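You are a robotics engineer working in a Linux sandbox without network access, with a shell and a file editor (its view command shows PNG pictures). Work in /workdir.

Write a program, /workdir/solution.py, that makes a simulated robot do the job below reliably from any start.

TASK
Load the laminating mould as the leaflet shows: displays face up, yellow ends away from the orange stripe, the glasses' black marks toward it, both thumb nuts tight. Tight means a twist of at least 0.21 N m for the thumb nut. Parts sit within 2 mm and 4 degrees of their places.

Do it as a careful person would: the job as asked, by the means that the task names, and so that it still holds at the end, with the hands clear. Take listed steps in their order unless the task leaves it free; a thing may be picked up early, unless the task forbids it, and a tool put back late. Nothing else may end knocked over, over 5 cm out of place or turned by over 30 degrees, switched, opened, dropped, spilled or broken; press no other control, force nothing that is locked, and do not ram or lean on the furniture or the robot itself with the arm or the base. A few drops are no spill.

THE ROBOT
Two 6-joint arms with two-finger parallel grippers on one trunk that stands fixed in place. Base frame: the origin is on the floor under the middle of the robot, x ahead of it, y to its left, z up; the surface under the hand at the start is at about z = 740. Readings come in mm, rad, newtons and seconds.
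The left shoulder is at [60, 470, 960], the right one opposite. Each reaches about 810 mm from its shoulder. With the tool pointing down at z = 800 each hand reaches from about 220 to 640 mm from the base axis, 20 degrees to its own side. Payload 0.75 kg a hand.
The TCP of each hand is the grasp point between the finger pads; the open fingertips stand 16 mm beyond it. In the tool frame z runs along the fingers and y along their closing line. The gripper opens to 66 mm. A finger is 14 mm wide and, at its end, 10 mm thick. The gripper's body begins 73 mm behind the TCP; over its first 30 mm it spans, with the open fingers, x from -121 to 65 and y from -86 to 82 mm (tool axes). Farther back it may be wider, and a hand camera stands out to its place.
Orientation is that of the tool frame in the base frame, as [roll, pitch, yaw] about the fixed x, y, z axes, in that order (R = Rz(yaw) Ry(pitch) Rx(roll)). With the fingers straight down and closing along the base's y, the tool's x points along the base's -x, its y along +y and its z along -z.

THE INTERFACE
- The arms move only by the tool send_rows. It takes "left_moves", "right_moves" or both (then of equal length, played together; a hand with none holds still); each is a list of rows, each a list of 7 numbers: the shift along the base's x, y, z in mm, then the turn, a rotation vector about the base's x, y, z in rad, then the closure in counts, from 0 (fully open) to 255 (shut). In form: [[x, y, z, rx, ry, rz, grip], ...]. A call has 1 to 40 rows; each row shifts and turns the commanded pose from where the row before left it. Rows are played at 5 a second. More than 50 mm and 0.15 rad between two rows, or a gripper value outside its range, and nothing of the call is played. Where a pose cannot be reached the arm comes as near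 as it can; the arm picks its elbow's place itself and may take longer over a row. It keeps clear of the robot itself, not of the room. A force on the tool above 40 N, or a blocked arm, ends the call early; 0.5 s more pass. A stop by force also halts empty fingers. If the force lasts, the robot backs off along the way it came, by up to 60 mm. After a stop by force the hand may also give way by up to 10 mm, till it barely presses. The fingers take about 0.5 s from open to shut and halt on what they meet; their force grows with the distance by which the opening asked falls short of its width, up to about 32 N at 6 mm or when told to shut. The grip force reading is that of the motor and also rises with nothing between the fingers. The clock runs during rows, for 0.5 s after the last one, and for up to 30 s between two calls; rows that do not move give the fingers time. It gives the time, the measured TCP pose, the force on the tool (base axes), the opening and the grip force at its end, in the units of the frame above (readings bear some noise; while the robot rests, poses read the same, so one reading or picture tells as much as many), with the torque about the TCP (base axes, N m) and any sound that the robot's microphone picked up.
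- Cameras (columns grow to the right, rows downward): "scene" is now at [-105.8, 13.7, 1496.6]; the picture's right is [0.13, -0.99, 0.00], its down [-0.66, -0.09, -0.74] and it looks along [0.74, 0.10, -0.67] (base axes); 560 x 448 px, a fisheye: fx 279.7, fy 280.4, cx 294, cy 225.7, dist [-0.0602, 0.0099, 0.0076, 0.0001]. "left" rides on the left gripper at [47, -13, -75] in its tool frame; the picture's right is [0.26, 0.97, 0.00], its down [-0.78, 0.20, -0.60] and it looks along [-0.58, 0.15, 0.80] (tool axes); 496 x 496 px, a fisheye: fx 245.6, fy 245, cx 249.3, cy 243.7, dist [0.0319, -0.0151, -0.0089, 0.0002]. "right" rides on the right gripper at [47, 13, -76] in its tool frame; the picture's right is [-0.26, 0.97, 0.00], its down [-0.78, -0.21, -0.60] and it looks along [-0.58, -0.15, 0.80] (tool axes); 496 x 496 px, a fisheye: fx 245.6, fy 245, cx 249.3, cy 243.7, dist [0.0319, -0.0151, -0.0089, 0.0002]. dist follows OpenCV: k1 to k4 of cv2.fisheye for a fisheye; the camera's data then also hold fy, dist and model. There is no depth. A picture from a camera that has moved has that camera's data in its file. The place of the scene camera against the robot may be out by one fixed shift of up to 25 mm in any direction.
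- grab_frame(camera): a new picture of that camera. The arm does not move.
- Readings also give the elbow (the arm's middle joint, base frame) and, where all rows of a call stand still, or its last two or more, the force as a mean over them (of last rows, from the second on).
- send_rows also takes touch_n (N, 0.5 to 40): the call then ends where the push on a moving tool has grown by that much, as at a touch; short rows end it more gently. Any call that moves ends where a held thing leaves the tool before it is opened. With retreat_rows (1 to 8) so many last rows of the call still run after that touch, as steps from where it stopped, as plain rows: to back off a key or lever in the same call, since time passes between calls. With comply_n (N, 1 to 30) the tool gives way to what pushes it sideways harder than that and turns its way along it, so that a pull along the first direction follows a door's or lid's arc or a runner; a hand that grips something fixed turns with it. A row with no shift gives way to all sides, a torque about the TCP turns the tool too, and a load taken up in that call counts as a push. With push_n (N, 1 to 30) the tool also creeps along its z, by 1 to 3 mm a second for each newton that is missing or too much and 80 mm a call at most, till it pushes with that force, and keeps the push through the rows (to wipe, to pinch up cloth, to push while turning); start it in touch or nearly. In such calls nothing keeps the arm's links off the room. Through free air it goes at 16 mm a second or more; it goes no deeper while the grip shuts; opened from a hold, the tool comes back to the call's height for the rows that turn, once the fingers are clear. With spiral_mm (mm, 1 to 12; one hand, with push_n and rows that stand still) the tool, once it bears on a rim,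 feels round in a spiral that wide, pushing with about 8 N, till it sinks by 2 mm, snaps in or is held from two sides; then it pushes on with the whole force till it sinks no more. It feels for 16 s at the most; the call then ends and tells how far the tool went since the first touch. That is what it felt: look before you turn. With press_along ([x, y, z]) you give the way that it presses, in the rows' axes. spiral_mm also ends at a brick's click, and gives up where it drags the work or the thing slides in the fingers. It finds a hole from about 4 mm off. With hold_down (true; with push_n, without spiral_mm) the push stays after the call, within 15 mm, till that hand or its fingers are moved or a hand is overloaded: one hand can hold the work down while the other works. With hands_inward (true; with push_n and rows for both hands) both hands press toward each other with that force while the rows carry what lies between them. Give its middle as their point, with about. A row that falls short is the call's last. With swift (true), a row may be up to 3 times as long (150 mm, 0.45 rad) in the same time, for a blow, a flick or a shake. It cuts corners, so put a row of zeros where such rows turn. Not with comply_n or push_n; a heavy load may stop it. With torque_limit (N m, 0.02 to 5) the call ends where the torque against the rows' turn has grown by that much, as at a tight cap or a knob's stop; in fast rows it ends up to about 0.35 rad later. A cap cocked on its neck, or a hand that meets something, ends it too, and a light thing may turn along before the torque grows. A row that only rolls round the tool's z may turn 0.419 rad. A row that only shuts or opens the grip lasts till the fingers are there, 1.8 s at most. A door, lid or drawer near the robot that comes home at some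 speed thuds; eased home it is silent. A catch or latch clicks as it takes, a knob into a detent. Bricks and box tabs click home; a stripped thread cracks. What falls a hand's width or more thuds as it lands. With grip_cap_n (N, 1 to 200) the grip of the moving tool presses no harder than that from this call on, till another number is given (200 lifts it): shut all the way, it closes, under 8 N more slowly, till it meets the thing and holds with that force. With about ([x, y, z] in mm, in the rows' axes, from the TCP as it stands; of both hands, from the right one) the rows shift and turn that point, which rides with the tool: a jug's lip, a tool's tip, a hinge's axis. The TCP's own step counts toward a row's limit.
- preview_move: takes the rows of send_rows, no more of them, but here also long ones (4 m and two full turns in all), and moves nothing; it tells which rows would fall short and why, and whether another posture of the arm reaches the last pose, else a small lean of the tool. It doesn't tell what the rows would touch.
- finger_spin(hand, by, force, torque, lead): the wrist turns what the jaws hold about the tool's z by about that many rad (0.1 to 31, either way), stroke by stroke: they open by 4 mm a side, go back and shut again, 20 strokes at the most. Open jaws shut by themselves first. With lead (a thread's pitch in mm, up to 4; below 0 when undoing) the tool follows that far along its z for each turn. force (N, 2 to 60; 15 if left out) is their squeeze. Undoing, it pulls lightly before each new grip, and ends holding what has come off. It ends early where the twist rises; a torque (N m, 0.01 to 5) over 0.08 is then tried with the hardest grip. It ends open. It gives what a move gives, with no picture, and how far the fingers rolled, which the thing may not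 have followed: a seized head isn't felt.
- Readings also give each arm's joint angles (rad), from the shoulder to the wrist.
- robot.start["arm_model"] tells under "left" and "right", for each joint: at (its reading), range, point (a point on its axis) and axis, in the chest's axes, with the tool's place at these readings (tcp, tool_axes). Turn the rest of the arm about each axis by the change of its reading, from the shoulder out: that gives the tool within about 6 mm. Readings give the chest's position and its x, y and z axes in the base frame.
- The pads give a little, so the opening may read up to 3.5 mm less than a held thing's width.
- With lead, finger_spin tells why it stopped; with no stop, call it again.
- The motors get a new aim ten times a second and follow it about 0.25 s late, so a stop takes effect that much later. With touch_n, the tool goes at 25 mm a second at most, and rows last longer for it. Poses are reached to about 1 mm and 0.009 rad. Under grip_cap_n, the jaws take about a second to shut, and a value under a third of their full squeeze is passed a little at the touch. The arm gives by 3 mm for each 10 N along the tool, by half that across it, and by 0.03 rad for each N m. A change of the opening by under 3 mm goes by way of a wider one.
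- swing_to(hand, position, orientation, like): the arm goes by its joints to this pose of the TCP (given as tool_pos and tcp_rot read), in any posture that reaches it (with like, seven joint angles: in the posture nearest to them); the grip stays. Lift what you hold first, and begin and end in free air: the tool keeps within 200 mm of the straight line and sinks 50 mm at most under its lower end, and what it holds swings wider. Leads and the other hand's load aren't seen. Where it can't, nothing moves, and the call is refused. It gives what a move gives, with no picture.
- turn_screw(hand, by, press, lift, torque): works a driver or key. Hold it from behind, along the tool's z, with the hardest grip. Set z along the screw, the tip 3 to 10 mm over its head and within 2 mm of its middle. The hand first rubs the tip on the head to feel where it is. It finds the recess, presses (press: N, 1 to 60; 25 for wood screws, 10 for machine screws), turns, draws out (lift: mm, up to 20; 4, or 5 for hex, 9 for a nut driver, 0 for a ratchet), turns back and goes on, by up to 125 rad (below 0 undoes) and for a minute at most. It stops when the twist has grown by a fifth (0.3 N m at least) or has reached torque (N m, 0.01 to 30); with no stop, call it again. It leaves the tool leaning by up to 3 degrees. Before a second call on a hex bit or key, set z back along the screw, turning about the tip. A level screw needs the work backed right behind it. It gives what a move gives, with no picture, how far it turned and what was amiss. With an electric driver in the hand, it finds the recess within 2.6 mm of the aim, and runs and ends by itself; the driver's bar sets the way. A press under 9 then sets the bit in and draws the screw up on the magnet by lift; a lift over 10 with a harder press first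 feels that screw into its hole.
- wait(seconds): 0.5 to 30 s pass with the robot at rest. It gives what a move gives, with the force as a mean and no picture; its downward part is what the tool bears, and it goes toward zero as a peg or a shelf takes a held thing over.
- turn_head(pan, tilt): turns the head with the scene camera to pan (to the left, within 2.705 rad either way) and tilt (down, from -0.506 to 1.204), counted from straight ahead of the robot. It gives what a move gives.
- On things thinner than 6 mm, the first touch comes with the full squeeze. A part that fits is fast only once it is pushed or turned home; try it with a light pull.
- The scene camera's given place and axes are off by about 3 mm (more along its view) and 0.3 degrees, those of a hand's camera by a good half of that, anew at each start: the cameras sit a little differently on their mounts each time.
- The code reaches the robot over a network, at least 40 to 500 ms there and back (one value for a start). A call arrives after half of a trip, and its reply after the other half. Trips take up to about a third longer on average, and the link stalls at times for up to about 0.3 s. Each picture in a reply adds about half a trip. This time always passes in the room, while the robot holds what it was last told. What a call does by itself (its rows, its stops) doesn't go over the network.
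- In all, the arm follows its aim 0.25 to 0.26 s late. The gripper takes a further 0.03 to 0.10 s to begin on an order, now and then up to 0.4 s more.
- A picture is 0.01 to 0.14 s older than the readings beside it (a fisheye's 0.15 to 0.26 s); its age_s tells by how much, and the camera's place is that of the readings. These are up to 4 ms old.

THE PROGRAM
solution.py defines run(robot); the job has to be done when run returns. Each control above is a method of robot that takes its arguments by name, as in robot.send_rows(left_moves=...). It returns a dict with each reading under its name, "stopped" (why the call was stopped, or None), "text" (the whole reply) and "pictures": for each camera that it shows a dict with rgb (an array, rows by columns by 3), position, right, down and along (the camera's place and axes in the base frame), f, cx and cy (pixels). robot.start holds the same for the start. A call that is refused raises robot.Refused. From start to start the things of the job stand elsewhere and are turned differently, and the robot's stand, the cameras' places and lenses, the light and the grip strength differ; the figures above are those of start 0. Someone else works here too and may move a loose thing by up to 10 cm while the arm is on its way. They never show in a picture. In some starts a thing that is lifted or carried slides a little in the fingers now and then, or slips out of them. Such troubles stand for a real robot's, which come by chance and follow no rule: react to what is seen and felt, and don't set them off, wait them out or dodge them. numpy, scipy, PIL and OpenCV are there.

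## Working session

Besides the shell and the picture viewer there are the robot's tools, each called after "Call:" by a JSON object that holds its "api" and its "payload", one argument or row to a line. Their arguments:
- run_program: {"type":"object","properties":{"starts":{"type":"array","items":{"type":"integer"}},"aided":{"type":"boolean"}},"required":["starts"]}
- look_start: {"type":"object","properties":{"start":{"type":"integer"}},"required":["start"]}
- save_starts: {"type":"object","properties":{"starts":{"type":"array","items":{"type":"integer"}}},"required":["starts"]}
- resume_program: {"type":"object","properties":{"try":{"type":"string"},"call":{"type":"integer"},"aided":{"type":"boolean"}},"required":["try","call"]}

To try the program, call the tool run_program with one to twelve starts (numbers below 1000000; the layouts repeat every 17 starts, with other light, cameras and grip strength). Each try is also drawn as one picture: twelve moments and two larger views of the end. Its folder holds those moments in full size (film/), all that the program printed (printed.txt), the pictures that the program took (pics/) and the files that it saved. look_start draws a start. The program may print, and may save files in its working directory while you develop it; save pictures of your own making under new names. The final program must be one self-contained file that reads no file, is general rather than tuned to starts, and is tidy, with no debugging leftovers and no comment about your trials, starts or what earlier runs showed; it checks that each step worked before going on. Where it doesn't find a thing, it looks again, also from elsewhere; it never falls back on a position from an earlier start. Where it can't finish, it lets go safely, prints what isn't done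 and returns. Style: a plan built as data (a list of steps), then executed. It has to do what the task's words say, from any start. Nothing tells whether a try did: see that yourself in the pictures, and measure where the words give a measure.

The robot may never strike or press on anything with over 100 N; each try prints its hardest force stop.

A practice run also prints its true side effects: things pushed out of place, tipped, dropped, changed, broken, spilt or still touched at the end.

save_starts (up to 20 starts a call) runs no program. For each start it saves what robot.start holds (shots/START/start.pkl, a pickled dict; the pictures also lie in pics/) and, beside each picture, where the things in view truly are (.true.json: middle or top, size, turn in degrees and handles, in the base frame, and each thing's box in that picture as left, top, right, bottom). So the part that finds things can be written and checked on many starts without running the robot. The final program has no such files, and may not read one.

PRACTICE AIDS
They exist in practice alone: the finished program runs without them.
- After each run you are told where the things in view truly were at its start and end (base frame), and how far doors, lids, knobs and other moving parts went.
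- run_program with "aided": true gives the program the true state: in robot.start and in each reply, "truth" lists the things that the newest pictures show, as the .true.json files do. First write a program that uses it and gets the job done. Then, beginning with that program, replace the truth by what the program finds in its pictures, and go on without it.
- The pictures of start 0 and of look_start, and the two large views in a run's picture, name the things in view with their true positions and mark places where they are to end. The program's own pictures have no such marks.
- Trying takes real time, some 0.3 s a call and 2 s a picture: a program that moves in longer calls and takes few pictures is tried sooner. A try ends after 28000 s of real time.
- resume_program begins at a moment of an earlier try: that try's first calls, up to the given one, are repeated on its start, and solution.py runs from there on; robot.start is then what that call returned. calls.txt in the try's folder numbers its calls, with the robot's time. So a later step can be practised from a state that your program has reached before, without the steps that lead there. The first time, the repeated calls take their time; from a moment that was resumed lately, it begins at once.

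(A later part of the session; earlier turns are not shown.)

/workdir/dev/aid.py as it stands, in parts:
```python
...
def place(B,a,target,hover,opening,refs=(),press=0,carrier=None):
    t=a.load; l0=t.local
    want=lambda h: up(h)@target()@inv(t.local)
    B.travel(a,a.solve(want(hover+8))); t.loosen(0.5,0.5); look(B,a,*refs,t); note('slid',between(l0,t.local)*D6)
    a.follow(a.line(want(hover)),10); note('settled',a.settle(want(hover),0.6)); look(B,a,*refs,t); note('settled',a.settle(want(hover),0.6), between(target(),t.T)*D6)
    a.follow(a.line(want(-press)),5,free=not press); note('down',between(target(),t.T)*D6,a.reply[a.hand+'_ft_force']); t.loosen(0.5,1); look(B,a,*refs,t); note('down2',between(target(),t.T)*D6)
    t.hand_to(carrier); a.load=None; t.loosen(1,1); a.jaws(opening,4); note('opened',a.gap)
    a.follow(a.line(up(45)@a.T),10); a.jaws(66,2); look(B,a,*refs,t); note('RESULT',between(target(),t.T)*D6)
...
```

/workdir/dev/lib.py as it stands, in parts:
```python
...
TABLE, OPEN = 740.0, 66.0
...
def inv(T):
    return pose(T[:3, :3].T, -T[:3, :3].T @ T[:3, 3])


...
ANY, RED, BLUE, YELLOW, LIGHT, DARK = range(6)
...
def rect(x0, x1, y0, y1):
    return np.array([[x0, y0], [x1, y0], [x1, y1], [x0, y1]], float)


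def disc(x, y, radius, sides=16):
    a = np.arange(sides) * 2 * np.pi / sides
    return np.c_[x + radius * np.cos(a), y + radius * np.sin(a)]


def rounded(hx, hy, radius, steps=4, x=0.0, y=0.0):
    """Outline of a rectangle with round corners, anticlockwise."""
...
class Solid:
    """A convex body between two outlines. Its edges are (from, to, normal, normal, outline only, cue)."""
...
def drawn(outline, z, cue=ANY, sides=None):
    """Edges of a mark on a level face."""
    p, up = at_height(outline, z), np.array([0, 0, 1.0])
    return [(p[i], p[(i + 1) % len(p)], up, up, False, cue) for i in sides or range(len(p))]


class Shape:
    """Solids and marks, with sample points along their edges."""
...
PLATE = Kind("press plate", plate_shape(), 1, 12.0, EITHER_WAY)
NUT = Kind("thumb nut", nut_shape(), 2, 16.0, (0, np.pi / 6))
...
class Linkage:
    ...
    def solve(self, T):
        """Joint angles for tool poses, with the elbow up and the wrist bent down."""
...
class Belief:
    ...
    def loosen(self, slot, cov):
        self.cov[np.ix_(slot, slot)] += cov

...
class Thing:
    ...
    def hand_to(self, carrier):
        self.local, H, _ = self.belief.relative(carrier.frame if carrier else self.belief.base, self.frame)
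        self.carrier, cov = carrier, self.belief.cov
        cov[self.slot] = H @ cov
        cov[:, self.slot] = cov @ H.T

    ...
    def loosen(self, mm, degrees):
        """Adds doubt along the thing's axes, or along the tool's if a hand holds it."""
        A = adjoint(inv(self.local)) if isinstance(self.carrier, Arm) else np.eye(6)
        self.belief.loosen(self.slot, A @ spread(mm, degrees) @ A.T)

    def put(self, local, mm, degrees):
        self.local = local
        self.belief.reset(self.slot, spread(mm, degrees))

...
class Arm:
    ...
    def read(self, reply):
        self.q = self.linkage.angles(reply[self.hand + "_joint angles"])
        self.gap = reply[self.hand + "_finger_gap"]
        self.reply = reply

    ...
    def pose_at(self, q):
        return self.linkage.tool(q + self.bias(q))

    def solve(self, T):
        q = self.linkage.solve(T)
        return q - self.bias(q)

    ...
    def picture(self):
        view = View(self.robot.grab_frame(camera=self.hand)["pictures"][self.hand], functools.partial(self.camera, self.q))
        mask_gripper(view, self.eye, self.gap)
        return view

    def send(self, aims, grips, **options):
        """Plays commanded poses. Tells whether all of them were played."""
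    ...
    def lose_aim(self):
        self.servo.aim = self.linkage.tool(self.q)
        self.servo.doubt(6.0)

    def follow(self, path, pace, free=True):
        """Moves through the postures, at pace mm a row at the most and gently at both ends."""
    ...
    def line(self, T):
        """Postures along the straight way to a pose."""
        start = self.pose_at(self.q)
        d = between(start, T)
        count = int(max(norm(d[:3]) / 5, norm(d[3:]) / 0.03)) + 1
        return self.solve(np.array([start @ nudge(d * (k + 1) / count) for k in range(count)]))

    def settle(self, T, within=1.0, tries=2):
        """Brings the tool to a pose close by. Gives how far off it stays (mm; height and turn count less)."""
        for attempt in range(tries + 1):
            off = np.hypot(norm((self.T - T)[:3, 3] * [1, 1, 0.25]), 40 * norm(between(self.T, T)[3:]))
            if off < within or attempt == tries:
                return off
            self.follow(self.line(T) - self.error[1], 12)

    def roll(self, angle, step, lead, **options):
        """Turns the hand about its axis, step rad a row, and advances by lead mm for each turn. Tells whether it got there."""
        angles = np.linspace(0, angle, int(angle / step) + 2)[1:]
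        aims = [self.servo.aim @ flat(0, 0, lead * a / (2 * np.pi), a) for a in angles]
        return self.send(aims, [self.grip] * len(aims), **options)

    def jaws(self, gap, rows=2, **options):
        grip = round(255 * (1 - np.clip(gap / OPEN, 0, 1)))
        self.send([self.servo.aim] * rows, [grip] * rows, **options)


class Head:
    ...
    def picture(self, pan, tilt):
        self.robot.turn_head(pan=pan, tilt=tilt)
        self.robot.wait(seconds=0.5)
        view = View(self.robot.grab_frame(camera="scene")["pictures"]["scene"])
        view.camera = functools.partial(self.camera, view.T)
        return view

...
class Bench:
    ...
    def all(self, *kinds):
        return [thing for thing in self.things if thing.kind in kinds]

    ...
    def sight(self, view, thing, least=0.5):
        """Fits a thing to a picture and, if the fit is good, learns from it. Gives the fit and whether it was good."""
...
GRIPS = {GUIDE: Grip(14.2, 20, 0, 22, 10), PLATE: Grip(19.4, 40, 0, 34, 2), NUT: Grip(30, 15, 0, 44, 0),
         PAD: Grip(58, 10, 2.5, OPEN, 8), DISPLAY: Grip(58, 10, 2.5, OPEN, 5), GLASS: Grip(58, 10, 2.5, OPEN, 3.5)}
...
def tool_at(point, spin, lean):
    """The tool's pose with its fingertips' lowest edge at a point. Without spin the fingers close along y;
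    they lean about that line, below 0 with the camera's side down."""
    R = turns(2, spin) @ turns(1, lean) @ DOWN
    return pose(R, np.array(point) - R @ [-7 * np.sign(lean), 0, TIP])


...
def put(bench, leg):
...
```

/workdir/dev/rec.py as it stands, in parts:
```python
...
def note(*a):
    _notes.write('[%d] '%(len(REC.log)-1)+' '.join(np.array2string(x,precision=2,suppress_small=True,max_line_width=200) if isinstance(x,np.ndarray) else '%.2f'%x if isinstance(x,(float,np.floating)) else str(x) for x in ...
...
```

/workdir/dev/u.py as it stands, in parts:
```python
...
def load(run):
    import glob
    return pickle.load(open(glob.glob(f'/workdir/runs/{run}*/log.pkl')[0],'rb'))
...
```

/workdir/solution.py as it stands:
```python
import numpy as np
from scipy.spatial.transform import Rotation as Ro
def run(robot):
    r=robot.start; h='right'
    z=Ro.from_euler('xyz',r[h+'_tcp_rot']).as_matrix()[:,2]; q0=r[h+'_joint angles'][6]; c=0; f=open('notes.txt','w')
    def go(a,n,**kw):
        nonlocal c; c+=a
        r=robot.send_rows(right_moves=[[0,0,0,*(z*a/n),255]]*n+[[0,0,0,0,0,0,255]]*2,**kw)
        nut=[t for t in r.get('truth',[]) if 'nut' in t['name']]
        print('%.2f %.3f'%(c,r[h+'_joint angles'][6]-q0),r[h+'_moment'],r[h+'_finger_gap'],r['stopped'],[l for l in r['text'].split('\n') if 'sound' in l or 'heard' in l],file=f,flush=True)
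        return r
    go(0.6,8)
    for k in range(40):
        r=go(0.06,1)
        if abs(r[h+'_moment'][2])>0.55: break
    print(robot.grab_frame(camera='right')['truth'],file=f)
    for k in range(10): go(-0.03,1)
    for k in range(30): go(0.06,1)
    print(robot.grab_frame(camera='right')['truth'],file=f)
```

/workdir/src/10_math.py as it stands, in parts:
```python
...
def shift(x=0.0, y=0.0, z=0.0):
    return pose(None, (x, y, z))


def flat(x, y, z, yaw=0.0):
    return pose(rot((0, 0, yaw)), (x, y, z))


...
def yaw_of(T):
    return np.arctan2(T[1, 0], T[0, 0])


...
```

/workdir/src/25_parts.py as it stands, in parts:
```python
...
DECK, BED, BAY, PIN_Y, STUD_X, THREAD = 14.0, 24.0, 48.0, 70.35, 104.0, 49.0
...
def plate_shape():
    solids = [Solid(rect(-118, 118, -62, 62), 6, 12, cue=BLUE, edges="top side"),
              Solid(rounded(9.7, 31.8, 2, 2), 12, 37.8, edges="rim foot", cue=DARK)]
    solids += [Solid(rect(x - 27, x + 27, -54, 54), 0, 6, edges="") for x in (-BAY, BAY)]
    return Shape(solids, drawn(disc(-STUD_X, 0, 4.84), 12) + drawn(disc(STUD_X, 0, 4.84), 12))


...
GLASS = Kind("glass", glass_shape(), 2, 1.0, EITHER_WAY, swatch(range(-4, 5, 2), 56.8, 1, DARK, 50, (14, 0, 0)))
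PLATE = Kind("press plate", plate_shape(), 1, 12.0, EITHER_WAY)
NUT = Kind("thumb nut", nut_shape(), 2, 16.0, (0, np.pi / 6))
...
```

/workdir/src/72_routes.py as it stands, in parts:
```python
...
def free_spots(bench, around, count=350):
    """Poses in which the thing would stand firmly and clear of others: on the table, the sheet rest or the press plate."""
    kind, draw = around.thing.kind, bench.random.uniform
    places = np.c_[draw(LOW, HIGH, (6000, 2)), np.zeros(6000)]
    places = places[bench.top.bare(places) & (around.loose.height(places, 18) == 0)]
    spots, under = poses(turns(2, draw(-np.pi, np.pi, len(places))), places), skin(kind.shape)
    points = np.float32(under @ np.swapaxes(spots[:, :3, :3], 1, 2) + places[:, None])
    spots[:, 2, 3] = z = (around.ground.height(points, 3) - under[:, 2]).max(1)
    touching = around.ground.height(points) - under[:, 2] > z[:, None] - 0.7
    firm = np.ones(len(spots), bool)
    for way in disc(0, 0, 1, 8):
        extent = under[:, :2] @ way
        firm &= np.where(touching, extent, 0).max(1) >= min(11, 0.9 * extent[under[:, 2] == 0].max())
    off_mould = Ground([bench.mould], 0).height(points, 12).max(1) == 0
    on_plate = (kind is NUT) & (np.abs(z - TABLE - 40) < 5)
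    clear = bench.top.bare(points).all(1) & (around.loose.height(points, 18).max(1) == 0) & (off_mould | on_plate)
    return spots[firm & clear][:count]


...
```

```bash
cd /workdir && cat src/80_handling* src/85_job* dev/rec.py dev/e6.py dev/build.py
```

```text
# ---------------------------------------------------------------- taking, drawing along and putting down

def recognise(bench, view, thing, least=0.5):
    """Tells whether a picture shows the thing at its place or close by."""
    if bench.sight(view, thing, least)[1]:
        return True
    if thing.carrier in bench.arms:
        thing.loosen([8, 1, 8], [3, 12, 3])
    else:
        thing.loosen(*(([5, 5, 0.1], [0.03, 0.03, 2]) if thing.kind.big and thing.carrier is None else ([5, 5, 3], [5, 5, 6])))
    return bench.sight(view, thing, least + 0.08)[1]


def look_at(bench, arm, thing):
    """Sees a thing from where the hand is or else from a better place, and gives that picture."""
    view, earlier = arm.picture(), [arm.q]
    while not recognise(bench, view, thing):
        if len(earlier) == 3:
            raise Lost(thing)
        view = bench.view_of(arm, apply(thing.T, thing.shape.corners), 150 + thing.shape.radius / 2, 240 + thing.shape.radius / 2, earlier)
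        earlier.append(arm.q)
    return view


def inspect(bench, arm, thing, tool):
    """Looks at a thing and what lies about it, from above the pose in which the hand is to work on it."""
    bench.travel(arm, arm.solve(shift(z=60) @ tool))
    view = look_at(bench, arm, thing)
    for other in bench.neighbours(thing) + bench.all(REST) * (thing.kind in SHEETS):
        bench.sight(view, other)
    if thing.kind in SHEETS:
        stack(bench, [view], thing)
        bench.lay(thing)
    thing.fresh = True


def hover(bench, arm, thing, tool, gap):
    """Brings the fingertips just over a pose that is given in a thing's frame. Gives their height, or None if the thing lies otherwise than planned."""
    planned = thing.T
    height = 7 - bench.ground().over(planned @ tool, np.r_[both_fingers(FINGERTIP, gap), both_fingers(FINGERTIP, 0)], 6)
    bench.travel(arm, arm.solve(shift(z=height) @ planned @ tool))
    arm.settle(shift(z=height) @ thing.T @ tool, 2.0, 1)
    seen = recognise(bench, arm.picture(), thing)
    if not seen or norm(between(planned, thing.T) * [1, 1, 1, 60, 60, 60]) > 5:
        thing.fresh, thing.misses = False, thing.misses + (not seen)
        return None
    if gap < OPEN:
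        arm.jaws(gap, 3)
    note('settled', arm.settle(shift(z=height) @ thing.T @ tool, 1.3))
    return height


def stir(bench, thing):
    """Takes note that a thing is being moved, and that those it touches may move too."""
    for other in bench.neighbours(thing):
        other.fresh = False
        other.loosen(*(([3, 3, 1.5], [2, 2, 3]) if thing in other.under else ([0.7, 0.7, 0], [0, 0, 0.7])))
    bench.uncover(thing)
    thing.fresh = False


def holding(arm):
    return -4.5 < arm.gap - arm.hold.width < 3.5


def let_go(bench, arm, gap, height):
    """Opens the jaws and lifts the hand clear."""
    arm.jaws(gap, 4)
    if arm.load:
        arm.load.hand_to(None)
    arm.load = None
    arm.follow(arm.line(shift(z=height) @ arm.T), 10)
    if gap < OPEN:
        arm.jaws(OPEN, 3)


def watch_load(bench, arm, *others):
    """Makes sure that the hand still holds its load, and sees how that sits in the fingers."""
    thing = arm.load
    if arm.gap < 3:
        let_go(bench, arm, OPEN, 30)
        raise Lost(thing)
    view = arm.picture()
    thing.loosen([0.7, 0.1, 0.7], [0.4 if thing.kind in SHEETS else 0.1, 1.2, 0.1])
    seen = recognise(bench, view, thing, 0.38)
    for other in others:
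        if not (recognise(bench, view, other, 0.4) if other is bench.mould else bench.sight(view, other, 0.4)) :
            raise Lost(other)
    return seen


def take(bench, leg):
    arm, thing, hold, grip = leg.arm, leg.thing, leg.hold, GRIPS[leg.thing.kind]
    height = hover(bench, arm, thing, hold.before, hold.gap)
    if height is None:
        return
    arm.follow(arm.line(shift(z=-grip.press) @ thing.T @ hold.before), 6, free=not grip.press)
    note('down', between(thing.T @ hold.before, arm.T) * D6, arm.reply[arm.hand + '_ft_force'])
    arm.jaws(0, 6, grip_cap_n=grip.force)
    note('closed', arm.gap, arm.reply[arm.hand + '_grip_force'], between(thing.T @ hold.before, arm.T) * D6)
    arm.hold = hold
    if not holding(arm):
        thing.loosen([4, 4, 1], [1, 1, 5])
        thing.fresh, thing.misses = False, thing.misses + 1
        let_go(bench, arm, hold.gap, height + 10)
        raise Trouble(f"the fingers missed the {thing.kind.name}")
    stir(bench, thing)
    height = max(height, 4 - bench.ground(thing).over(thing.T, skin(thing.shape), 4))
    thing.hand_to(arm)
    thing.put(inv(hold.after), 0.1, 0.1)
    thing.loosen([2 + 10 * norm(between(hold.before, hold.after)[3:]), 0.5, 2], [2.5, 3, 1.5] if thing.kind in SHEETS else [0.5, 3, 0.5])
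    arm.load = thing
    arm.follow(arm.line(shift(z=height + 8) @ arm.T), 6)
    watch_load(bench, arm)
    note('in hand', arm.gap, between(inv(hold.after), thing.local) * D6, thing.ends)


def shove(bench, move):
    arm, thing = move.arm, move.thing
    height = hover(bench, arm, thing, move.tools[0], move.gap)
    if height is None:
        return
    tools = shift(z=-3.5) @ thing.T @ move.tools
    arm.follow(arm.line(tools[0]), 4, free=False)
    note('pressed', between(tools[0], arm.T) * D6, arm.reply[arm.hand + '_ft_force'])
    arm.follow(arm.solve(tools), 6, free=False)
    note('drawn', between(tools[-1], arm.T) * D6, arm.reply[arm.hand + '_ft_force'])
    stir(bench, thing)
    doubt = 3 + 0.15 * norm(move.to[:2, 3])
    thing.put(thing.T @ move.to, [doubt, doubt, 3], [4, 4, 4 + 0.3 * np.degrees(abs(yaw_of(move.to)))])
    thing.shoves += 1
    for rest in bench.all(REST):
        rest.loosen([2, 2, 0], [0, 0, 0.5])
    let_go(bench, arm, move.gap, 50)
    planned = thing.T
    view = look_at(bench, arm, thing)
    note('shoved', between(planned, thing.T) * D6)
    for other in overlapping(bench, thing):
        other.under.append(thing)


def misplaced(thing, T):
    """How far the underside of a thing is from the pose T, at the worst: to the side, and in height."""
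    under = skin(thing.shape)
    off = apply(inv(T) @ thing.T, under) - under
    note('off', between(T, thing.T) * D6, norm(off[:, :2]).max(), off[:, 2].min(), off[:, 2].max())
    return norm(off[:, :2]).max(), np.abs(off[:, 2]).max()


def lower(bench, leg):
    """Brings the load down to where it can be let go. Gives its place, in the mould's frame,
    or None if the load has slid in the fingers and the carry has to be planned anew."""
    arm, thing, mould = leg.arm, leg.thing, bench.mould
    on_mould = norm(leg.to[:2, 3] - mould.T[:2, 3]) < 140
    place, held = inv(mould.T) @ leg.to, thing.local
    marks = [mould] if on_mould else [rest for rest in bench.all(REST) if leg.to[2, 3] > TABLE + 2]

    def aim(height):
        return shift(z=height) @ (mould.T @ place if on_mould else leg.to) @ inv(thing.local)

    def steady():
        if not watch_load(bench, arm, *marks):
            raise Trouble(f"the {thing.kind.name} is not seen in the hand")
        return norm(between(held, thing.local) * [1, 1, 1, 60, 60, 60]) < 7

    height = max(4 - bench.ground().over(leg.to, skin(thing.shape), 4), 8)
    drop = GRIPS[thing.kind].drop if leg.final else 1.5
    bench.travel(arm, arm.solve(aim(height + 4)))
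    if not steady():
        return None
    for _ in range(6):
        note('settled', arm.settle(aim(height), 1.0 if leg.final else 2.5))
        arm.follow(arm.line(aim(drop)), 4, free=False)
        still = steady()
        aside, above = misplaced(thing, aim(drop) @ thing.local)
        note('lowered', arm.reply[arm.hand + '_ft_force'])
        if not leg.final or aside < 1.9 + 1.5 * (thing.kind in (PLATE, NUT)) and above < 4.5:
            return place
        arm.follow(arm.line(aim(height + 2)), 4)
        if not still:
            return None
    raise Trouble(f"the {thing.kind.name} did not go in")


def put(bench, leg):
    arm, thing, grip = leg.arm, leg.thing, GRIPS[leg.thing.kind]
    place = lower(bench, leg)
    if place is None:
        return
    if leg.final and thing.kind is NUT:
        tighten(bench, arm, place)
    let_go(bench, arm, min(grip.release - grip.width + arm.hold.width, OPEN), 50)
    if leg.final:
        thing.hand_to(bench.mould)
        thing.put(place, [1.5, 1.5, 2], [1.5, 1.5, 2])
        thing.hand_to(None)
    else:
        thing.put(leg.to, *(([2, 2, 1], [1.5, 1.5, 3]) if thing.kind in SHEETS else ([2, 2, 0.3], [0.3, 0.3, 3])))
    thing.misses = thing.shoves = 0
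    view = look_at(bench, arm, thing)
    if leg.final:
        bench.sight(view, bench.mould, 0.4)
        aside, above = misplaced(thing, bench.mould.T @ place)
        if (aside > 2.2 or above > 2.8) and thing.kind is not NUT:
            raise Trouble(f"the {thing.kind.name} is not seated")
        thing.hand_to(bench.mould)
        thing.put(place, 0.4, 0.4)


def tighten(bench, arm, place):
    nut, mould, h = arm.load, bench.mould, arm.hand
    arm.follow(arm.line(shift(z=-2) @ arm.T), 3, free=False)
    note('on stud', (inv(mould.T) @ nut.T)[:3, 3], arm.reply[h + '_ft_force'], arm.q)
    turned = 0
    for stroke in range(10):
        before = arm.q[5]
        done = not arm.roll(min(arm.q[5] - arm.linkage.low[5] - 0.1, 5.6), 0.145 if turned < 22 else 0.07, 1.25, torque_limit=0.25)
        turned += before - arm.q[5]
        note('rolled', before - arm.q[5], turned, (inv(mould.T) @ arm.T)[:3, 3], arm.gap, arm.reply[h + '_ft_force'], arm.reply[h + '_moment'], arm.reply['stopped'])
        if arm.load:
            nut.hand_to(mould)
            arm.load = None
        arm.jaws(46, 3)
        if done:
            break
        z = 49 - 1.25 * turned / (2 * np.pi)
        nut.put(flat(*place[:2, 3], z, yaw_of(inv(mould.T) @ arm.T)), [0.3, 0.3, 2], [0.5, 0.5, 15])
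        def grasp():
            q = arm.solve(mould.T @ tool_at((*place[:2, 3], nut.local[2, 3] + 6), 0, 0))
            return np.r_[q[:5], 2.9]
        arm.follow(grasp(), 49)
        mould.loosen([1, 1, 0], [0, 0, 0.5])
        view = arm.picture()
        bench.sight(view, mould, 0.4), bench.sight(view, nut)
        note('nut', nut.local[:3, 3], mould.T[:2, 3], np.degrees(yaw_of(mould.T)), 'settled', arm.settle(arm.pose_at(grasp())))
        arm.jaws(0, 5, grip_cap_n=40)
        note('closed', arm.gap, (inv(mould.T) @ arm.T)[:3, 3], arm.reply[h + '_ft_force'], arm.reply[h + '_moment'])
    place[2, 3] = 43
    nut.hand_to(None)

# ---------------------------------------------------------------- the job

@dataclass
class Step:
    """All things of one kind go to their places. A place lists, in the mould's frame, the poses that are right for it."""
    text: str
    kind: Kind
    places: list


def in_bays(z, *turns):
    return [np.array([flat(x, 0, z, turn) for turn in turns]) for x in (-BAY, BAY)]


PLAN = [
    Step("set the end guides on their pins, arms inward", GUIDE,
         [np.array([flat(x, y, DECK, np.pi * (y > 0))]) for x in (-BAY, BAY) for y in (PIN_Y, -PIN_Y)]),
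    Step("lay a pad in each bay", PAD, in_bays(BED, 0, np.pi)),
    Step("lay the displays on the pads, yellow ends away from the stripe", DISPLAY, in_bays(BED + 4, 0)),
    Step("lay the glasses on the displays, black marks toward the stripe", GLASS, in_bays(BED + 6, 0)),
    Step("set the press plate over the studs", PLATE, [np.array([flat(0, 0, BED + 7, turn) for turn in (0, np.pi)])]),
    Step("tighten a thumb nut on each stud", NUT,
         [np.array([flat(x, 0, THREAD, turn) for turn in np.arange(12) * np.pi / 6]) for x in (-STUD_X, STUD_X)]),
]


def open_places(bench, step):
    done = [thing.local[:2, 3] for thing in bench.all(step.kind) if thing.carrier is bench.mould]
    return [place for place in step.places if all(norm(place[0, :2, 3] - at) > 10 for at in done)]


def choose(bench, step):
    """The thing to load next and its place: the easiest pair of the best sharing out."""
    things, places = [thing for thing in bench.all(step.kind) if thing.carrier is not bench.mould], open_places(bench, step)
    risks = np.zeros((len(things), len(places)))
    for row, thing in zip(risks, things):
        routes = Routes(bench, thing, *bench.covers(thing))
        legs = [routes.best(bench.mould.T @ place) for place in places]
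        row[:] = [leg.risk if leg else 12 for leg in legs]

    def order(pair):
        thing = things[pair[0]]
        on_mould = thing.carrier is not None or norm(thing.T[:2, 3] - bench.mould.T[:2, 3]) < 130
        return risks[pair] + 20 * len(bench.covers(thing)) - 100 * on_mould

    i, j = min(zip(*linear_sum_assignment(risks)), key=order)
    return things[i], places[j]


def advance(bench, thing, place):
    """Makes one move toward getting a thing to its place."""
    def goals(other):
        places = [place] if other is thing else next(step.places for step in PLAN if step.kind is other.kind)
        return bench.mould.T @ np.concatenate(places)

    held = [arm.load for arm in bench.arms if arm.load]
    first = (held + [other for other in [thing] + bench.covers(thing) if not other.under] + [thing])[0]
    move = next_move(bench, first, goals, first is not thing)
    note('MOVE', describe(move) if move else None)
    if move is None:
        arm = min(bench.arms, key=lambda arm: norm(arm.linkage.shoulder - first.T[:3, 3]))
        if not held:
            bench.view_of(arm, apply(first.T, first.shape.corners), 150, 240)
            look_at(bench, arm, first)
        raise Trouble(f"no hand gets at the {first.kind.name}")
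    if held:
        put(bench, move)
    elif not move.thing.fresh:
        inspect(bench, move.arm, move.thing, move.thing.T @ (move.tools[0] if isinstance(move, Shove) else move.hold.before))
    else:
        (shove if isinstance(move, Shove) else take)(bench, move)


def seek(bench, kind, near):
    """Looks for the missing things of a kind: first about a place, then all over the table."""
    for low, high in ((np.maximum(near - 150, LOW), np.minimum(near + 150, HIGH)), (LOW, HIGH)):
        views = bench.survey(low, high) + ([bench.overview(0, 0.8)] if kind.big else [])
        if discover(bench, views, [kind], low, high):
            return
    raise Trouble(f"a {kind.name} is not to be found")


def carry_out(bench, step):
    """Does one step of the plan; a trouble leads to a new look and a new try."""
    troubles, thing, lost = 0, None, bench.mould.T[:2, 3]
    for _ in range(40 * len(step.places)):
        if not open_places(bench, step):
            return
        try:
            if all(other.carrier is bench.mould for other in bench.all(step.kind)):
                seek(bench, step.kind, lost)
            if thing not in bench.things or thing.carrier is bench.mould:
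                thing, place = choose(bench, step)
            advance(bench, thing, place)
        except Trouble as trouble:
            note('TROUBLE', trouble)
            troubles += 1
            if troubles > 8:
                raise
            if isinstance(trouble, Lost) and trouble.thing is not bench.mould:
                lost = trouble.thing.T[:2, 3]
                bench.forget(trouble.thing)
                seek(bench, trouble.thing.kind, lost)
    raise Trouble("it took too many moves")


def run(robot):
    bench, left = Bench(robot), list(PLAN)
    try:
        take_stock(bench)
        while left:
            carry_out(bench, left[0])
            left.pop(0)
    except Trouble as trouble:
        print(f"Stopped: {trouble}. Not done:", "; ".join(step.text for step in left))
    for arm in bench.arms:
        bench.travel(arm, arm.parked)

import pickle as _pickle, time as _time, traceback as _tb
D6=np.array([1,1,1,57.3,57.3,57.3])
def describe(m):
    t=m.thing; s=t.kind.name.split()[-1][:3]+'(%d,%d,%.1f)'%tuple(t.T[:3,3]-[0,0,740])+m.arm.hand[0].upper()+('*' if t.fresh else '')+('H' if t.carrier is m.arm else '')
    if isinstance(m,Shove): d=(t.T@m.to); return s+' SHOVE%.1f[%d,%d,%d]g%d'%(m.risk,*(d[:2,3]-t.T[:2,3]),np.degrees(yaw_of(m.to)),m.gap)
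    H=m.hold.after; lean=np.arcsin(H[2,0]); sk=np.degrees(norm(between(m.hold.before,H)[3:])); p=apply(H,[0,0,TIP])
    return s+' %.1f/%.1f'%(m.hold.risk,m.risk)+(' l%.2f'%lean if abs(lean)>.01 else '')+(' s%d'%sk if sk>1 else '')+(' r%.2f'%H[2,1] if abs(H[2,1])>.01 else '')+' p%d,%d,%d'%tuple(p)+(' >' if not m.final else ' =')+'(%d,%d,%d)'%tuple(m.to[:3,3]-[0,0,740])
class _Rec:
    def __init__(s,robot): s.robot=robot; s.start=robot.start; s.Refused=robot.Refused; s.old=[]; s.resume(); s.log=[('start',{},s.start)]
    def resume(s):
        if s.start['time']>1:
            run,call=open('/workdir/dev/resume.txt').read().split()
            s.old=_pickle.load(open(f'/workdir/runs/{run}/log.pkl','rb'))[:int(call)+1]; s.start=s.old[0][2]
    def __getattr__(s,name):
        def call(**kw):
            if len(s.log)<len(s.old):
                e=s.old[len(s.log)]; assert e[0]==name and set(e[1])==set(kw),('diverged',len(s.log),name,e[0]); s.log.append(e); return e[2]
            r=getattr(s.robot,name)(**kw); s.log.append((name,kw,r))
            if r.get('stopped') or 'out of reach' in r.get('text','') or 'sound' in r.get('text',''): note('!!',name,r.get('stopped'),[l for l in r['text'].split('\n') if 'reach' in l or 'sound' in l])
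            return r
        return call
_run=run
_notes=open('notes.txt','w')
REC=None
def note(*a):
    _notes.write('[%d] '%(len(REC.log)-1)+' '.join(np.array2string(x,precision=2,suppress_small=True,max_line_width=200) if isinstance(x,np.ndarray) else '%.2f'%x if isinstance(x,(float,np.floating)) else str(x) for x in a)+'\n'); _notes.flush()
_sight=Bench.sight
def _sight2(s,view,thing,least=0.5):
    out=_sight(s,view,thing,least); e=REC.log[-1]
    if e[0]=='grab_frame' and view.rgb is np.asarray(e[2]['pictures'][e[1]['camera']]['rgb']):
        e[2].update(cam=view.camera()[0],things=[(t.kind.name,t.T) for t in s.things if t.kind is not BOARD])
    return out
Bench.sight=_sight2
def run(robot):
    global REC
    REC=_Rec(robot)
    try: _run(REC)
    except Exception: print(_tb.format_exc()[-900:])
    finally: _pickle.dump(REC.log,open('log.pkl','wb')); note('END cpu',_time.process_time())

PLAN=PLAN[4:]; PLAN[0].places=[shift(z=-7)@p for p in PLAN[0].places]
_fs=free_spots
import glob,sys
parts=[open(f).read() for f in sorted(glob.glob('/workdir/src/[0-8]*.py'))]
open('/workdir/dev/lib.py','w').write(''.join(parts))
if len(sys.argv)>1:
    open('/workdir/solution.py','w').write(''.join(parts)+''.join(open(f).read() for f in sys.argv[1:]))
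```

```bash
cd /workdir && ls runs/016_start9 | head -30; cat runs/016_start9/printed.txt | head; cat dev/n.sh; cat dev/tr.py; grep -n "rolled\|closed\|on stud\|!!" runs/016_start9/notes.txt | tail -50 | cut -c1-260
```

```text
calls.txt
film
film.png
log.pkl
notes.txt
pics
printed.txt
solution.py
#!/bin/bash
# n.sh run from to [all]
awk -F'[][]' -v a=${2:-67} -v b=${3:-99999} '$2>=a && $2<=b' /workdir/runs/$1/notes.txt | if [ -z "$4" ]; then grep -v "best \|stack \|  fit .*\] $\|  lay"; else grep -v "best \|stack "; fi | cut -c1-${W:-260}
"""tr.py run lo hi name: truth in mould frame by call"""
import pickle,sys,numpy as np
np.set_printoptions(precision=1,suppress=True,linewidth=200)
L=pickle.load(open(f'../runs/{sys.argv[1]}/log.pkl','rb')); last=None
for i in range(int(sys.argv[2]),min(int(sys.argv[3])+1,len(L))):
    n,kw,r=L[i]
    tr=r.get('truth') or []
    s=[(t['name'].split()[-1],t['centre'],t['yaw'],t['tilt'],t['foot_top_z'][0]) for t in tr if any(a in t['name'] for a in sys.argv[4:])]
    h=[k[:-6] for k in kw if k.endswith('_moves')] or [kw.get('hand')]
    x='' if not h[0] else ' gap %.1f F%s'%(r[h[0]+'_finger_gap'],r[h[0]+'_ft_force'])
    print(i,n[:6],x,r.get('stopped') or '',s if str(s)!=last and n=='grab_frame' else '')
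    if n=='grab_frame': last=str(s)
170:[111] closed 13.30 19.60 [ 0.42  0.07 -0.11 -0.01 -0.18 -0.07]
191:[130] closed 12.70 20.20 [ 0.66  0.79 -1.14 -0.02  0.14 -0.19]
218:[153] closed 57.40 8.30 [-0.63 -1.32  2.98  0.26  0.05 -0.05]
240:[174] closed 57.60 9.50 [-2.27  0.52  5.71 -0.18 -0.31  0.02]
267:[193] closed 57.80 8.10 [-0.09 -1.65  0.85  0.41  0.1   0.27]
293:[213] closed 57.40 9.50 [ 0.26 -1.61  2.6   0.15  0.04 -0.16]
315:[230] closed 57.60 9.30 [ 0.3  -1.01  1.24 -0.06 -0.36  0.31]
338:[246] closed 57.70 9.10 [ 0.18  0.75  3.56 -0.25 -0.02  0.05]
385:[285] closed 57.10 9.10 [ 0.49 -0.63  3.38  0.18  0.18 -0.23]
408:[302] closed 57.60 8.50 [-0.19  0.46  3.07  0.18 -0.36  0.12]
428:[320] closed 19.60 23.60 [ 0.88  0.38  2.21 -0.3   0.37  0.12]
449:[343] closed 29.30 13.60 [-0.32  0.81  1.22 -0.3  -0.09 -0.31]
460:[352] on stud [103.73  -0.28  47.99] [-0.2, -0.9, 4.7] [-0.97  0.61  1.53 -0.02  0.98  1.59]
461:[353] rolled 4.54 4.54 [105.72   0.16  69.17] 29.30 [-0.7, -0.6, 2.7] [-0.1, 0.04, 0.07] None
465:[360] closed 27.40 [103.71   0.45  71.57] [0.5, 1.9, 1.0] [0.11, 0.14, 0.02]
466:[361] rolled 5.59 10.13 [103.71  -0.51  69.51] 27.40 [0.9, 2.0, -0.2] [0.04, 0.11, 0.08] None
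470:[366] closed 27.10 [103.85  -1.17  70.91] [3.6, 4.7, -0.1] [-0.1, 0.12, 0.03]
471:[367] rolled 5.59 15.72 [104.24  -1.45  70.16] 27.00 [1.3, 1.6, -1.2] [0.1, -0.11, 0.08] None
475:[374] closed 27.20 [102.8    0.23  70.52] [1.8, -0.2, -0.4] [0.08, -0.12, 0.0]
476:[375] rolled 5.59 21.31 [102.85   0.03  69.4 ] 27.20 [1.0, 1.2, -0.4] [-0.05, 0.12, 0.08] None
480:[382] closed 27.30 [103.42  -0.27  67.37] [-0.7, -0.7, -0.1] [0.15, -0.13, -0.03]
481:[383] rolled 5.59 26.90 [103.41   0.14  66.89] 27.30 [1.9, 1.5, 0.3] [-0.11, -0.01, 0.06] None
485:[390] closed 27.90 [102.92   0.12  67.75] [0.1, 1.0, 0.5] [-0.02, 0.13, -0.01]
486:[392] rolled 5.60 32.50 [102.91   0.27  66.28] 27.30 [0.9, 2.8, 0.4] [0.1, 0.24, 0.07] None
490:[399] closed 27.10 [102.82   1.13  64.85] [0.3, -0.5, -0.3] [0.11, 0.05, -0.03]
491:[401] rolled 5.60 38.10 [103.07   0.56  64.35] 27.10 [2.4, 3.2, -0.1] [-0.07, 0.27, 0.05] None
495:[408] closed 27.90 [104.01   0.32  62.95] [1.8, 2.8, -0.9] [-0.04, 0.16, -0.02]
496:[409] !! send_rows stopped in row 23 (right hand): the torque grew by the amount asked; the commanded pose is now the measured one []
497:[409] rolled 1.55 39.65 [103.31   0.39  63.15] 27.30 [-0.2, 0.8, 0.5] [-0.12, 0.27, -0.13] stopped in row 23 (right hand): the torque grew by the amount asked; the commanded pose is now the measured one
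507:[423] closed 29.50 13.60 [-1.36  0.68 -1.23 -0.03 -0.29 -0.13]
526:[443] closed 29.60 13.70 [ 0.1  -0.01 -0.96 -0.18 -0.17  0.1 ]
537:[452] on stud [-104.03   -0.2    51.82] [-1.9, 2.4, 8.0] [ 0.9   0.47  1.75  0.06  0.89 -0.12]
538:[453] rolled 2.82 2.82 [-101.23    1.56   74.55] 29.50 [1.1, -2.2, 1.9] [0.01, -0.14, 0.07] None
542:[458] closed 27.40 [-104.35    0.85   71.61] [0.6, -1.0, 2.7] [0.04, 0.15, -0.04]
543:[459] rolled 5.58 8.41 [-103.83    1.05   71.19] 27.40 [0.0, 0.3, 0.9] [-0.13, 0.13, 0.06] None
547:[466] closed 27.10 [-105.49   -0.74   68.35] [0.0, 0.8, -0.9] [-0.01, 0.01, -0.02]
548:[467] rolled 5.59 14.00 [-105.61   -4.67   67.34] 27.10 [-3.4, 2.6, 0.4] [0.09, -0.11, 0.14] None
552:[473] closed 28.00 [-103.06    0.9    68.32] [0.9, -1.9, 0.2] [-0.09, 0.14, -0.01]
553:[474] rolled 5.59 19.59 [-103.73    1.17   67.86] 27.00 [1.2, 0.0, -2.1] [0.02, -0.1, 0.07] None
557:[480] closed 27.00 [-104.22   -0.19   67.5 ] [1.2, -1.3, 0.5] [0.03, 0.28, 0.01]
558:[481] rolled 5.58 25.17 [-104.2    -1.87   66.69] 27.00 [0.6, -2.2, 0.1] [-0.05, -0.01, 0.12] None
562:[488] closed 27.10 [-104.64   -0.15   66.29] [1.4, -2.3, 0.1] [0.02, 0.03, -0.01]
563:[490] rolled 5.59 30.76 [-104.43   -1.46   65.1 ] 27.10 [1.8, -1.6, -0.1] [0.35, -0.08, 0.08] None
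567:[496] closed 27.50 [-105.41   -0.52   64.12] [0.3, -1.5, -0.4] [-0.05, -0.03, -0.03]
568:[498] rolled 5.58 36.34 [-105.87   -5.21   63.85] 27.00 [-0.7, -0.3, -0.2] [0.33, -0.06, 0.07] None
572:[505] closed 27.40 [-105.42   -0.16   61.46] [-0.6, 1.1, 0.2] [-0.27, 0.13, -0.04]
573:[507] rolled 5.58 41.92 [-104.51   -1.01   60.61] 27.30 [0.8, -1.3, 0.6] [-0.09, -0.14, 0.1] None
577:[513] closed 27.90 [-103.56    0.43   63.25] [0.3, 0.3, -0.2] [-0.15, 0.08, -0.06]
578:[515] !! send_rows stopped in row 12 (left hand): the torque grew by the amount asked; the commanded pose is now the measured one []
579:[515] rolled 3.57 45.49 [-103.68    0.76   62.87] 27.00 [0.1, 0.6, -0.2] [-0.06, -0.05, -0.29] stopped in row 12 (left hand): the torque grew by the amount asked; the commanded pose is now the measured one
```

```bash
cd /workdir && cat solution.py | tail -80; python -c "
import pickle
L=pickle.load(open('runs/016_start9/log.pkl','rb'))
for e in L[::-1]:
    if 'truth' in e[2] and any('nut' in str(t) for t in e[2]['truth']):
        for t in e[2]['truth']: print(t)
        break
"
```

```text
import numpy as np
from scipy.spatial.transform import Rotation as Ro
def run(robot):
    r=robot.start; h='right'
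    z=Ro.from_euler('xyz',r[h+'_tcp_rot']).as_matrix()[:,2]; q0=r[h+'_joint angles'][6]; c=0; f=open('notes.txt','w')
    def go(a,n,**kw):
        nonlocal c; c+=a
        r=robot.send_rows(right_moves=[[0,0,0,*(z*a/n),255]]*n+[[0,0,0,0,0,0,255]]*2,**kw)
        nut=[t for t in r.get('truth',[]) if 'nut' in t['name']]
        print('%.2f %.3f'%(c,r[h+'_joint angles'][6]-q0),r[h+'_moment'],r[h+'_finger_gap'],r['stopped'],[l for l in r['text'].split('\n') if 'sound' in l or 'heard' in l],file=f,flush=True)
        return r
    go(0.6,8)
    for k in range(40):
        r=go(0.06,1)
        if abs(r[h+'_moment'][2])>0.55: break
    print(robot.grab_frame(camera='right')['truth'],file=f)
    for k in range(10): go(-0.03,1)
    for k in range(30): go(0.06,1)
    print(robot.grab_frame(camera='right')['truth'],file=f)
{'name': 'laminating mould', 'centre': [324.0, 28.0, 766.0], 'size': [240.0, 170.0, 53.0], 'yaw': -87.0, 'tilt': 0, 'foot_top_z': [740.0, 793.0]}
{'name': 'end guide', 'centre': [259.0, 72.0, 765.0], 'size': [74.0, 28.0, 22.0], 'yaw': 92.0, 'tilt': 0, 'foot_top_z': [754.0, 776.0]}
{'name': 'end guide', 'centre': [385.0, 79.0, 765.0], 'size': [74.0, 28.0, 22.0], 'yaw': -87.0, 'tilt': 0, 'foot_top_z': [754.0, 776.0]}
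{'name': 'end guide', 'centre': [263.0, -23.0, 765.0], 'size': [74.0, 28.0, 22.0], 'yaw': 93.0, 'tilt': 0, 'foot_top_z': [754.0, 776.0]}
{'name': 'end guide', 'centre': [390.0, -17.0, 765.0], 'size': [74.0, 28.0, 22.0], 'yaw': -87.0, 'tilt': 0, 'foot_top_z': [754.0, 776.0]}
{'name': 'silicone pad', 'centre': [322.0, 75.0, 766.0], 'size': [58.0, 126.0, 4.0], 'yaw': -87.0, 'tilt': 0, 'foot_top_z': [764.0, 768.0]}
{'name': 'silicone pad', 'centre': [327.0, -20.0, 766.0], 'size': [58.0, 126.0, 4.0], 'yaw': -87.0, 'tilt': 0, 'foot_top_z': [764.0, 768.0]}
{'name': 'bare display', 'centre': [327.0, -20.0, 769.0], 'size': [58.0, 126.0, 2.0], 'yaw': -87.0, 'tilt': 0, 'foot_top_z': [768.0, 770.0]}
{'name': 'bare display', 'centre': [322.0, 76.0, 769.0], 'size': [58.0, 126.0, 2.0], 'yaw': -87.0, 'tilt': 0, 'foot_top_z': [768.0, 770.0]}
{'name': 'cover glass', 'centre': [327.0, -20.0, 770.0], 'size': [58.0, 126.0, 1.0], 'yaw': -87.0, 'tilt': 0, 'foot_top_z': [770.0, 771.0]}
{'name': 'cover glass', 'centre': [323.0, 76.0, 770.0], 'size': [58.0, 126.0, 1.0], 'yaw': -87.0, 'tilt': 0, 'foot_top_z': [770.0, 771.0]}
{'name': 'press plate', 'centre': [325.0, 29.0, 790.0], 'size': [236.0, 124.0, 38.0], 'yaw': 93.0, 'tilt': 0, 'foot_top_z': [771.0, 809.0]}
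{'name': 'thumb nut', 'centre': [319.0, 132.0, 789.0], 'size': [30.0, 30.0, 16.0], 'yaw': 156.0, 'tilt': 0, 'foot_top_z': [781.0, 797.0]}
{'name': 'thumb nut', 'centre': [329.0, -76.0, 789.0], 'size': [30.0, 30.0, 16.0], 'yaw': 27.0, 'tilt': 0, 'foot_top_z': [781.0, 797.0]}
{'name': 'battery cell', 'centre': [295.0, -470.0, 743.0], 'size': [24.0, 54.0, 6.0], 'yaw': -90.0, 'tilt': 0, 'foot_top_z': [740.0, 745.0]}
{'name': 'battery cell', 'centre': [295.0, -405.0, 743.0], 'size': [24.0, 54.0, 6.0], 'yaw': -84.0, 'tilt': 0, 'foot_top_z': [740.0, 745.0]}
```

```bash
cd /workdir && python - <<'E'
import re
p='src/25_parts.py'; s=open(p).read()
s=s.replace('''    solids = [Solid(rect(-118, 118, -62, 62), 6, 12, cue=BLUE, edges="top side"),
              Solid(rounded(9.7, 31.8, 2, 2), 12, 37.8, edges="rim foot", cue=DARK)]
    solids += [Solid(rect(x - 27, x + 27, -54, 54), 0, 6, edges="") for x in (-BAY, BAY)]
    return Shape(solids, drawn(disc(-STUD_X, 0, 4.84), 12) + drawn(disc(STUD_X, 0, 4.84), 12))''','''    solids = [Solid(rect(-118, 118, -62, 62), 5, 10, cue=BLUE, edges="top side"),
              Solid(rounded(9.6, 31.4, 2, 2), 10, 37.3, edges="rim foot", cue=DARK)]
    solids += [Solid(rect(x - 27, x + 27, -54, 54), 0, 5, edges="") for x in (-BAY, BAY)]
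    return Shape(solids, drawn(disc(-STUD_X, 0, 4.84), 10) + drawn(disc(STUD_X, 0, 4.84), 10))''')
s=s.replace('plate_shape(), 1, 12.0,','plate_shape(), 1, 10.0,')
open(p,'w').write(s)
p='src/72_routes.py'; s=open(p).read()
s=s.replace("np.abs(z - TABLE - 40) < 5","np.abs(z - TABLE - 41) < 5")
open(p,'w').write(s)
E
python dev/build.py; cat dev/v2.py | head -60; cd dev; python - <<'E'
import json,glob,numpy as np
for i in range(17):
    T={}
    for f in glob.glob(f'../shots/{i}/pics/*scene*.true.json'):
        d=json.load(open(f)); d=d['things'] if isinstance(d,dict) and 'things' in d else d
        for t in d: T.setdefault(t['name'],[]).append(t)
    m=T['laminating mould'][0]; c=np.array(m['centre'][:2]); y=np.radians(m['yaw']); u=np.array([np.cos(y),np.sin(y)])
    print(i,'mould',c,m['yaw'],'studs',(c+104*u).round(),(c-104*u).round(),[ (k,t['centre'][:2],t['yaw']) for k in T if 'leaf' in k for t in T[k]])
E
```

```text
"""v2.py run:call[,call..] ... [raw] [big] [z=x0,y0,size]: pictures with believed things"""
from ba import *
import sys
KN={k.name:k for k in (MOULD,REST,GUIDE,PLATE,NUT,PAD,DISPLAY,GLASS)}
a=sys.argv[1:]; ims=[]; lab=[]; z=[tuple(map(int,x[2:].split(','))) for x in a if x.startswith('z=')]
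x0,y0,size=z[0] if z else (48,40,400); s=470/size*(2 if 'big' in a else 1)
for spec in [x for x in a if ':' in x]:
    run,calls=spec.split(':'); L=pickle.load(open(f'../runs/{run.replace("_","_start")}/log.pkl','rb')); cs=[]
    for x in calls.split(','):
        lo,hi=map(int,x.split('-')) if '-' in x else (int(x),int(x))
        cs+=[i for i in range(lo,min(hi+1,len(L))) if L[i][0]=='grab_frame']
    for i in cs:
        n,kw,r=L[i]; v=View(r['pictures'][kw['camera']])
        im=cv2.resize(v.rgb,None,fx=s,fy=s,interpolation=cv2.INTER_CUBIC)
        for j,(k,T) in enumerate(r.get('things',[]) if 'raw' not in a else []):
            T=inv(r['cam'])@T; S=KN[k].shape; P=apply(T,S.points[S.visible(inv(T)[:3,3])])
            for u in (v.project(P[P[:,2]>5])+0.5)*s-0.5: cv2.circle(im,(int(round(u[0])),int(round(u[1]))),0,((255,0,255),(0,255,0),(0,200,255))[min(j,1+j%2)],-1)
        ims.append(im[int(y0*s):int((y0+size)*s),int(x0*s):int((x0+size)*s)]); lab.append(f'{run}:{i}')
sheet(ims,min(len(ims),2 if 'big' in a else 4),'a',labels=lab)
0 mould [376. -47.] -79.0 studs [ 396. -149.] [356.  55.] []
1 mould [376. 135.] -90.0 studs [376.  31.] [376. 239.] []
2 mould [364.  21.] -93.0 studs [359. -83.] [369. 125.] []
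3 mould [357. 159.] -85.0 studs [366.  55.] [348. 263.] []
4 mould [364.  34.] -86.0 studs [371. -70.] [357. 138.] []
5 mould [ 374. -105.] -99.0 studs [ 358. -208.] [390.  -2.] []
6 mould [361.  -8.] -90.0 studs [ 361. -112.] [361.  96.] []
7 mould [390.   7.] -91.0 studs [388. -97.] [392. 111.] []
8 mould [364. -91.] -87.0 studs [ 369. -195.] [359.  13.] []
9 mould [330.  25.] -90.0 studs [330. -79.] [330. 129.] []
10 mould [357.  35.] -87.0 studs [362. -69.] [352. 139.] []
11 mould [366.  38.] -90.0 studs [366. -66.] [366. 142.] []
12 mould [365.  31.] -91.0 studs [363. -73.] [367. 135.] []
13 mould [327.  70.] -88.0 studs [331. -34.] [323. 174.] []
14 mould [369. -74.] -90.0 studs [ 369. -178.] [369.  30.] []
15 mould [371.  37.] -95.0 studs [362. -67.] [380. 141.] []
16 mould [380.  25.] -90.0 studs [380. -79.] [380. 129.] []
```

```bash
cd /workdir && cat > dev/e7.py <<'E'

PLAN=PLAN[4:]; PLAN[0].places=[shift(z=-7)@p for p in PLAN[0].places]
GRIPS[NUT].drop=6
_n=[0]
def tighten(bench, arm, place):
    nut, mould, h = arm.load, bench.mould, arm.hand
    def say(w,*a): note(w,*a,(inv(mould.T) @ arm.T)[:3, 3], 'nut', (inv(mould.T) @ nut.T)[:3, 3], arm.gap, arm.reply[h + '_ft_force'], arm.reply[h + '_moment'], arm.reply['stopped'])
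    _n[0]+=1
    a=bench.random.uniform(0,6.28)
    arm.follow(arm.line(shift(*(np.array([np.cos(a),np.sin(a),0])*(1.5+_n[0]*0.5))) @ arm.T), 3)
    say('before')
    arm.send([arm.servo.aim]*3,[arm.grip]*3,push_n=6,spiral_mm=5)
    say('spiral',arm.reply['text'][:400].replace('\n','|'))
    arm.lose_aim()
    arm.picture()
    turned = 0
    def regrip():
        if arm.load:
            nut.hand_to(mould)
            arm.load = None
        arm.jaws(46, 3)
        z = max(41,49 - 1.25 * turned / (2 * np.pi))
        nut.put(flat(*place[:2, 3], z, yaw_of(inv(mould.T) @ arm.T)), [0.3, 0.3, 2], [0.5, 0.5, 15])
        def grasp():
            q = arm.solve(mould.T @ tool_at((*place[:2, 3], nut.local[2, 3] + 6), 0, 0))
            return np.r_[q[:5], 2.9]
        arm.follow(grasp(), 49)
        mould.loosen([1, 1, 0], [0, 0, 0.5])
        view = arm.picture()
        [bench.sight(view, t, 0.4) for t in (mould,*bench.all(PLATE),nut)]
        note('nut', nut.local[:3, 3], mould.T[:2, 3], np.degrees(yaw_of(mould.T)), 'settled', arm.settle(arm.pose_at(grasp())))
        arm.jaws(0, 5, grip_cap_n=40)
        say('closed')
    for stroke in range(10):
        before = arm.q[5]
        done = not arm.roll(min(arm.q[5] - arm.linkage.low[5] - 0.1, 5.6), 0.145 if turned < 30 else 0.04, 1.25, torque_limit=0.12 if turned>=30 else 0.25)
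        turned += before - arm.q[5]
        say('rolled', before - arm.q[5], turned)
        if done:
            break
        regrip()
    arm.picture()
    regrip()
    q0=arm.q[5]; c=0
    def go(a):
        nonlocal c; c+=a
        aim=arm.servo.aim@flat(0,0,0,a); arm.send([aim]*3,[arm.grip]*3)
        note('tq %.2f %.3f'%(c,q0-arm.q[5]),arm.reply[h+'_moment'],arm.gap,arm.reply['stopped'],[l for l in arm.reply['text'].split('\n') if 'sound' in l or 'heard' in l])
        return abs(arm.reply[h+'_moment'][2])
    for k in range(40):
        if go(0.05)>(0.4 if _n[0]==1 else 0.9): break
    arm.picture()
    if _n[0]==1:
        for k in range(8): go(-0.02)
        arm.picture()
        for k in range(20):
            if go(0.04)>0.4: break
    arm.jaws(46,3); say('open'); arm.picture()
    place[2, 3] = 41
    nut.hand_to(None)
E
python dev/build.py dev/e7.py dev/rec.py && python -c "import ast;ast.parse(open('solution.py').read())"
```

```text
(no output)
```

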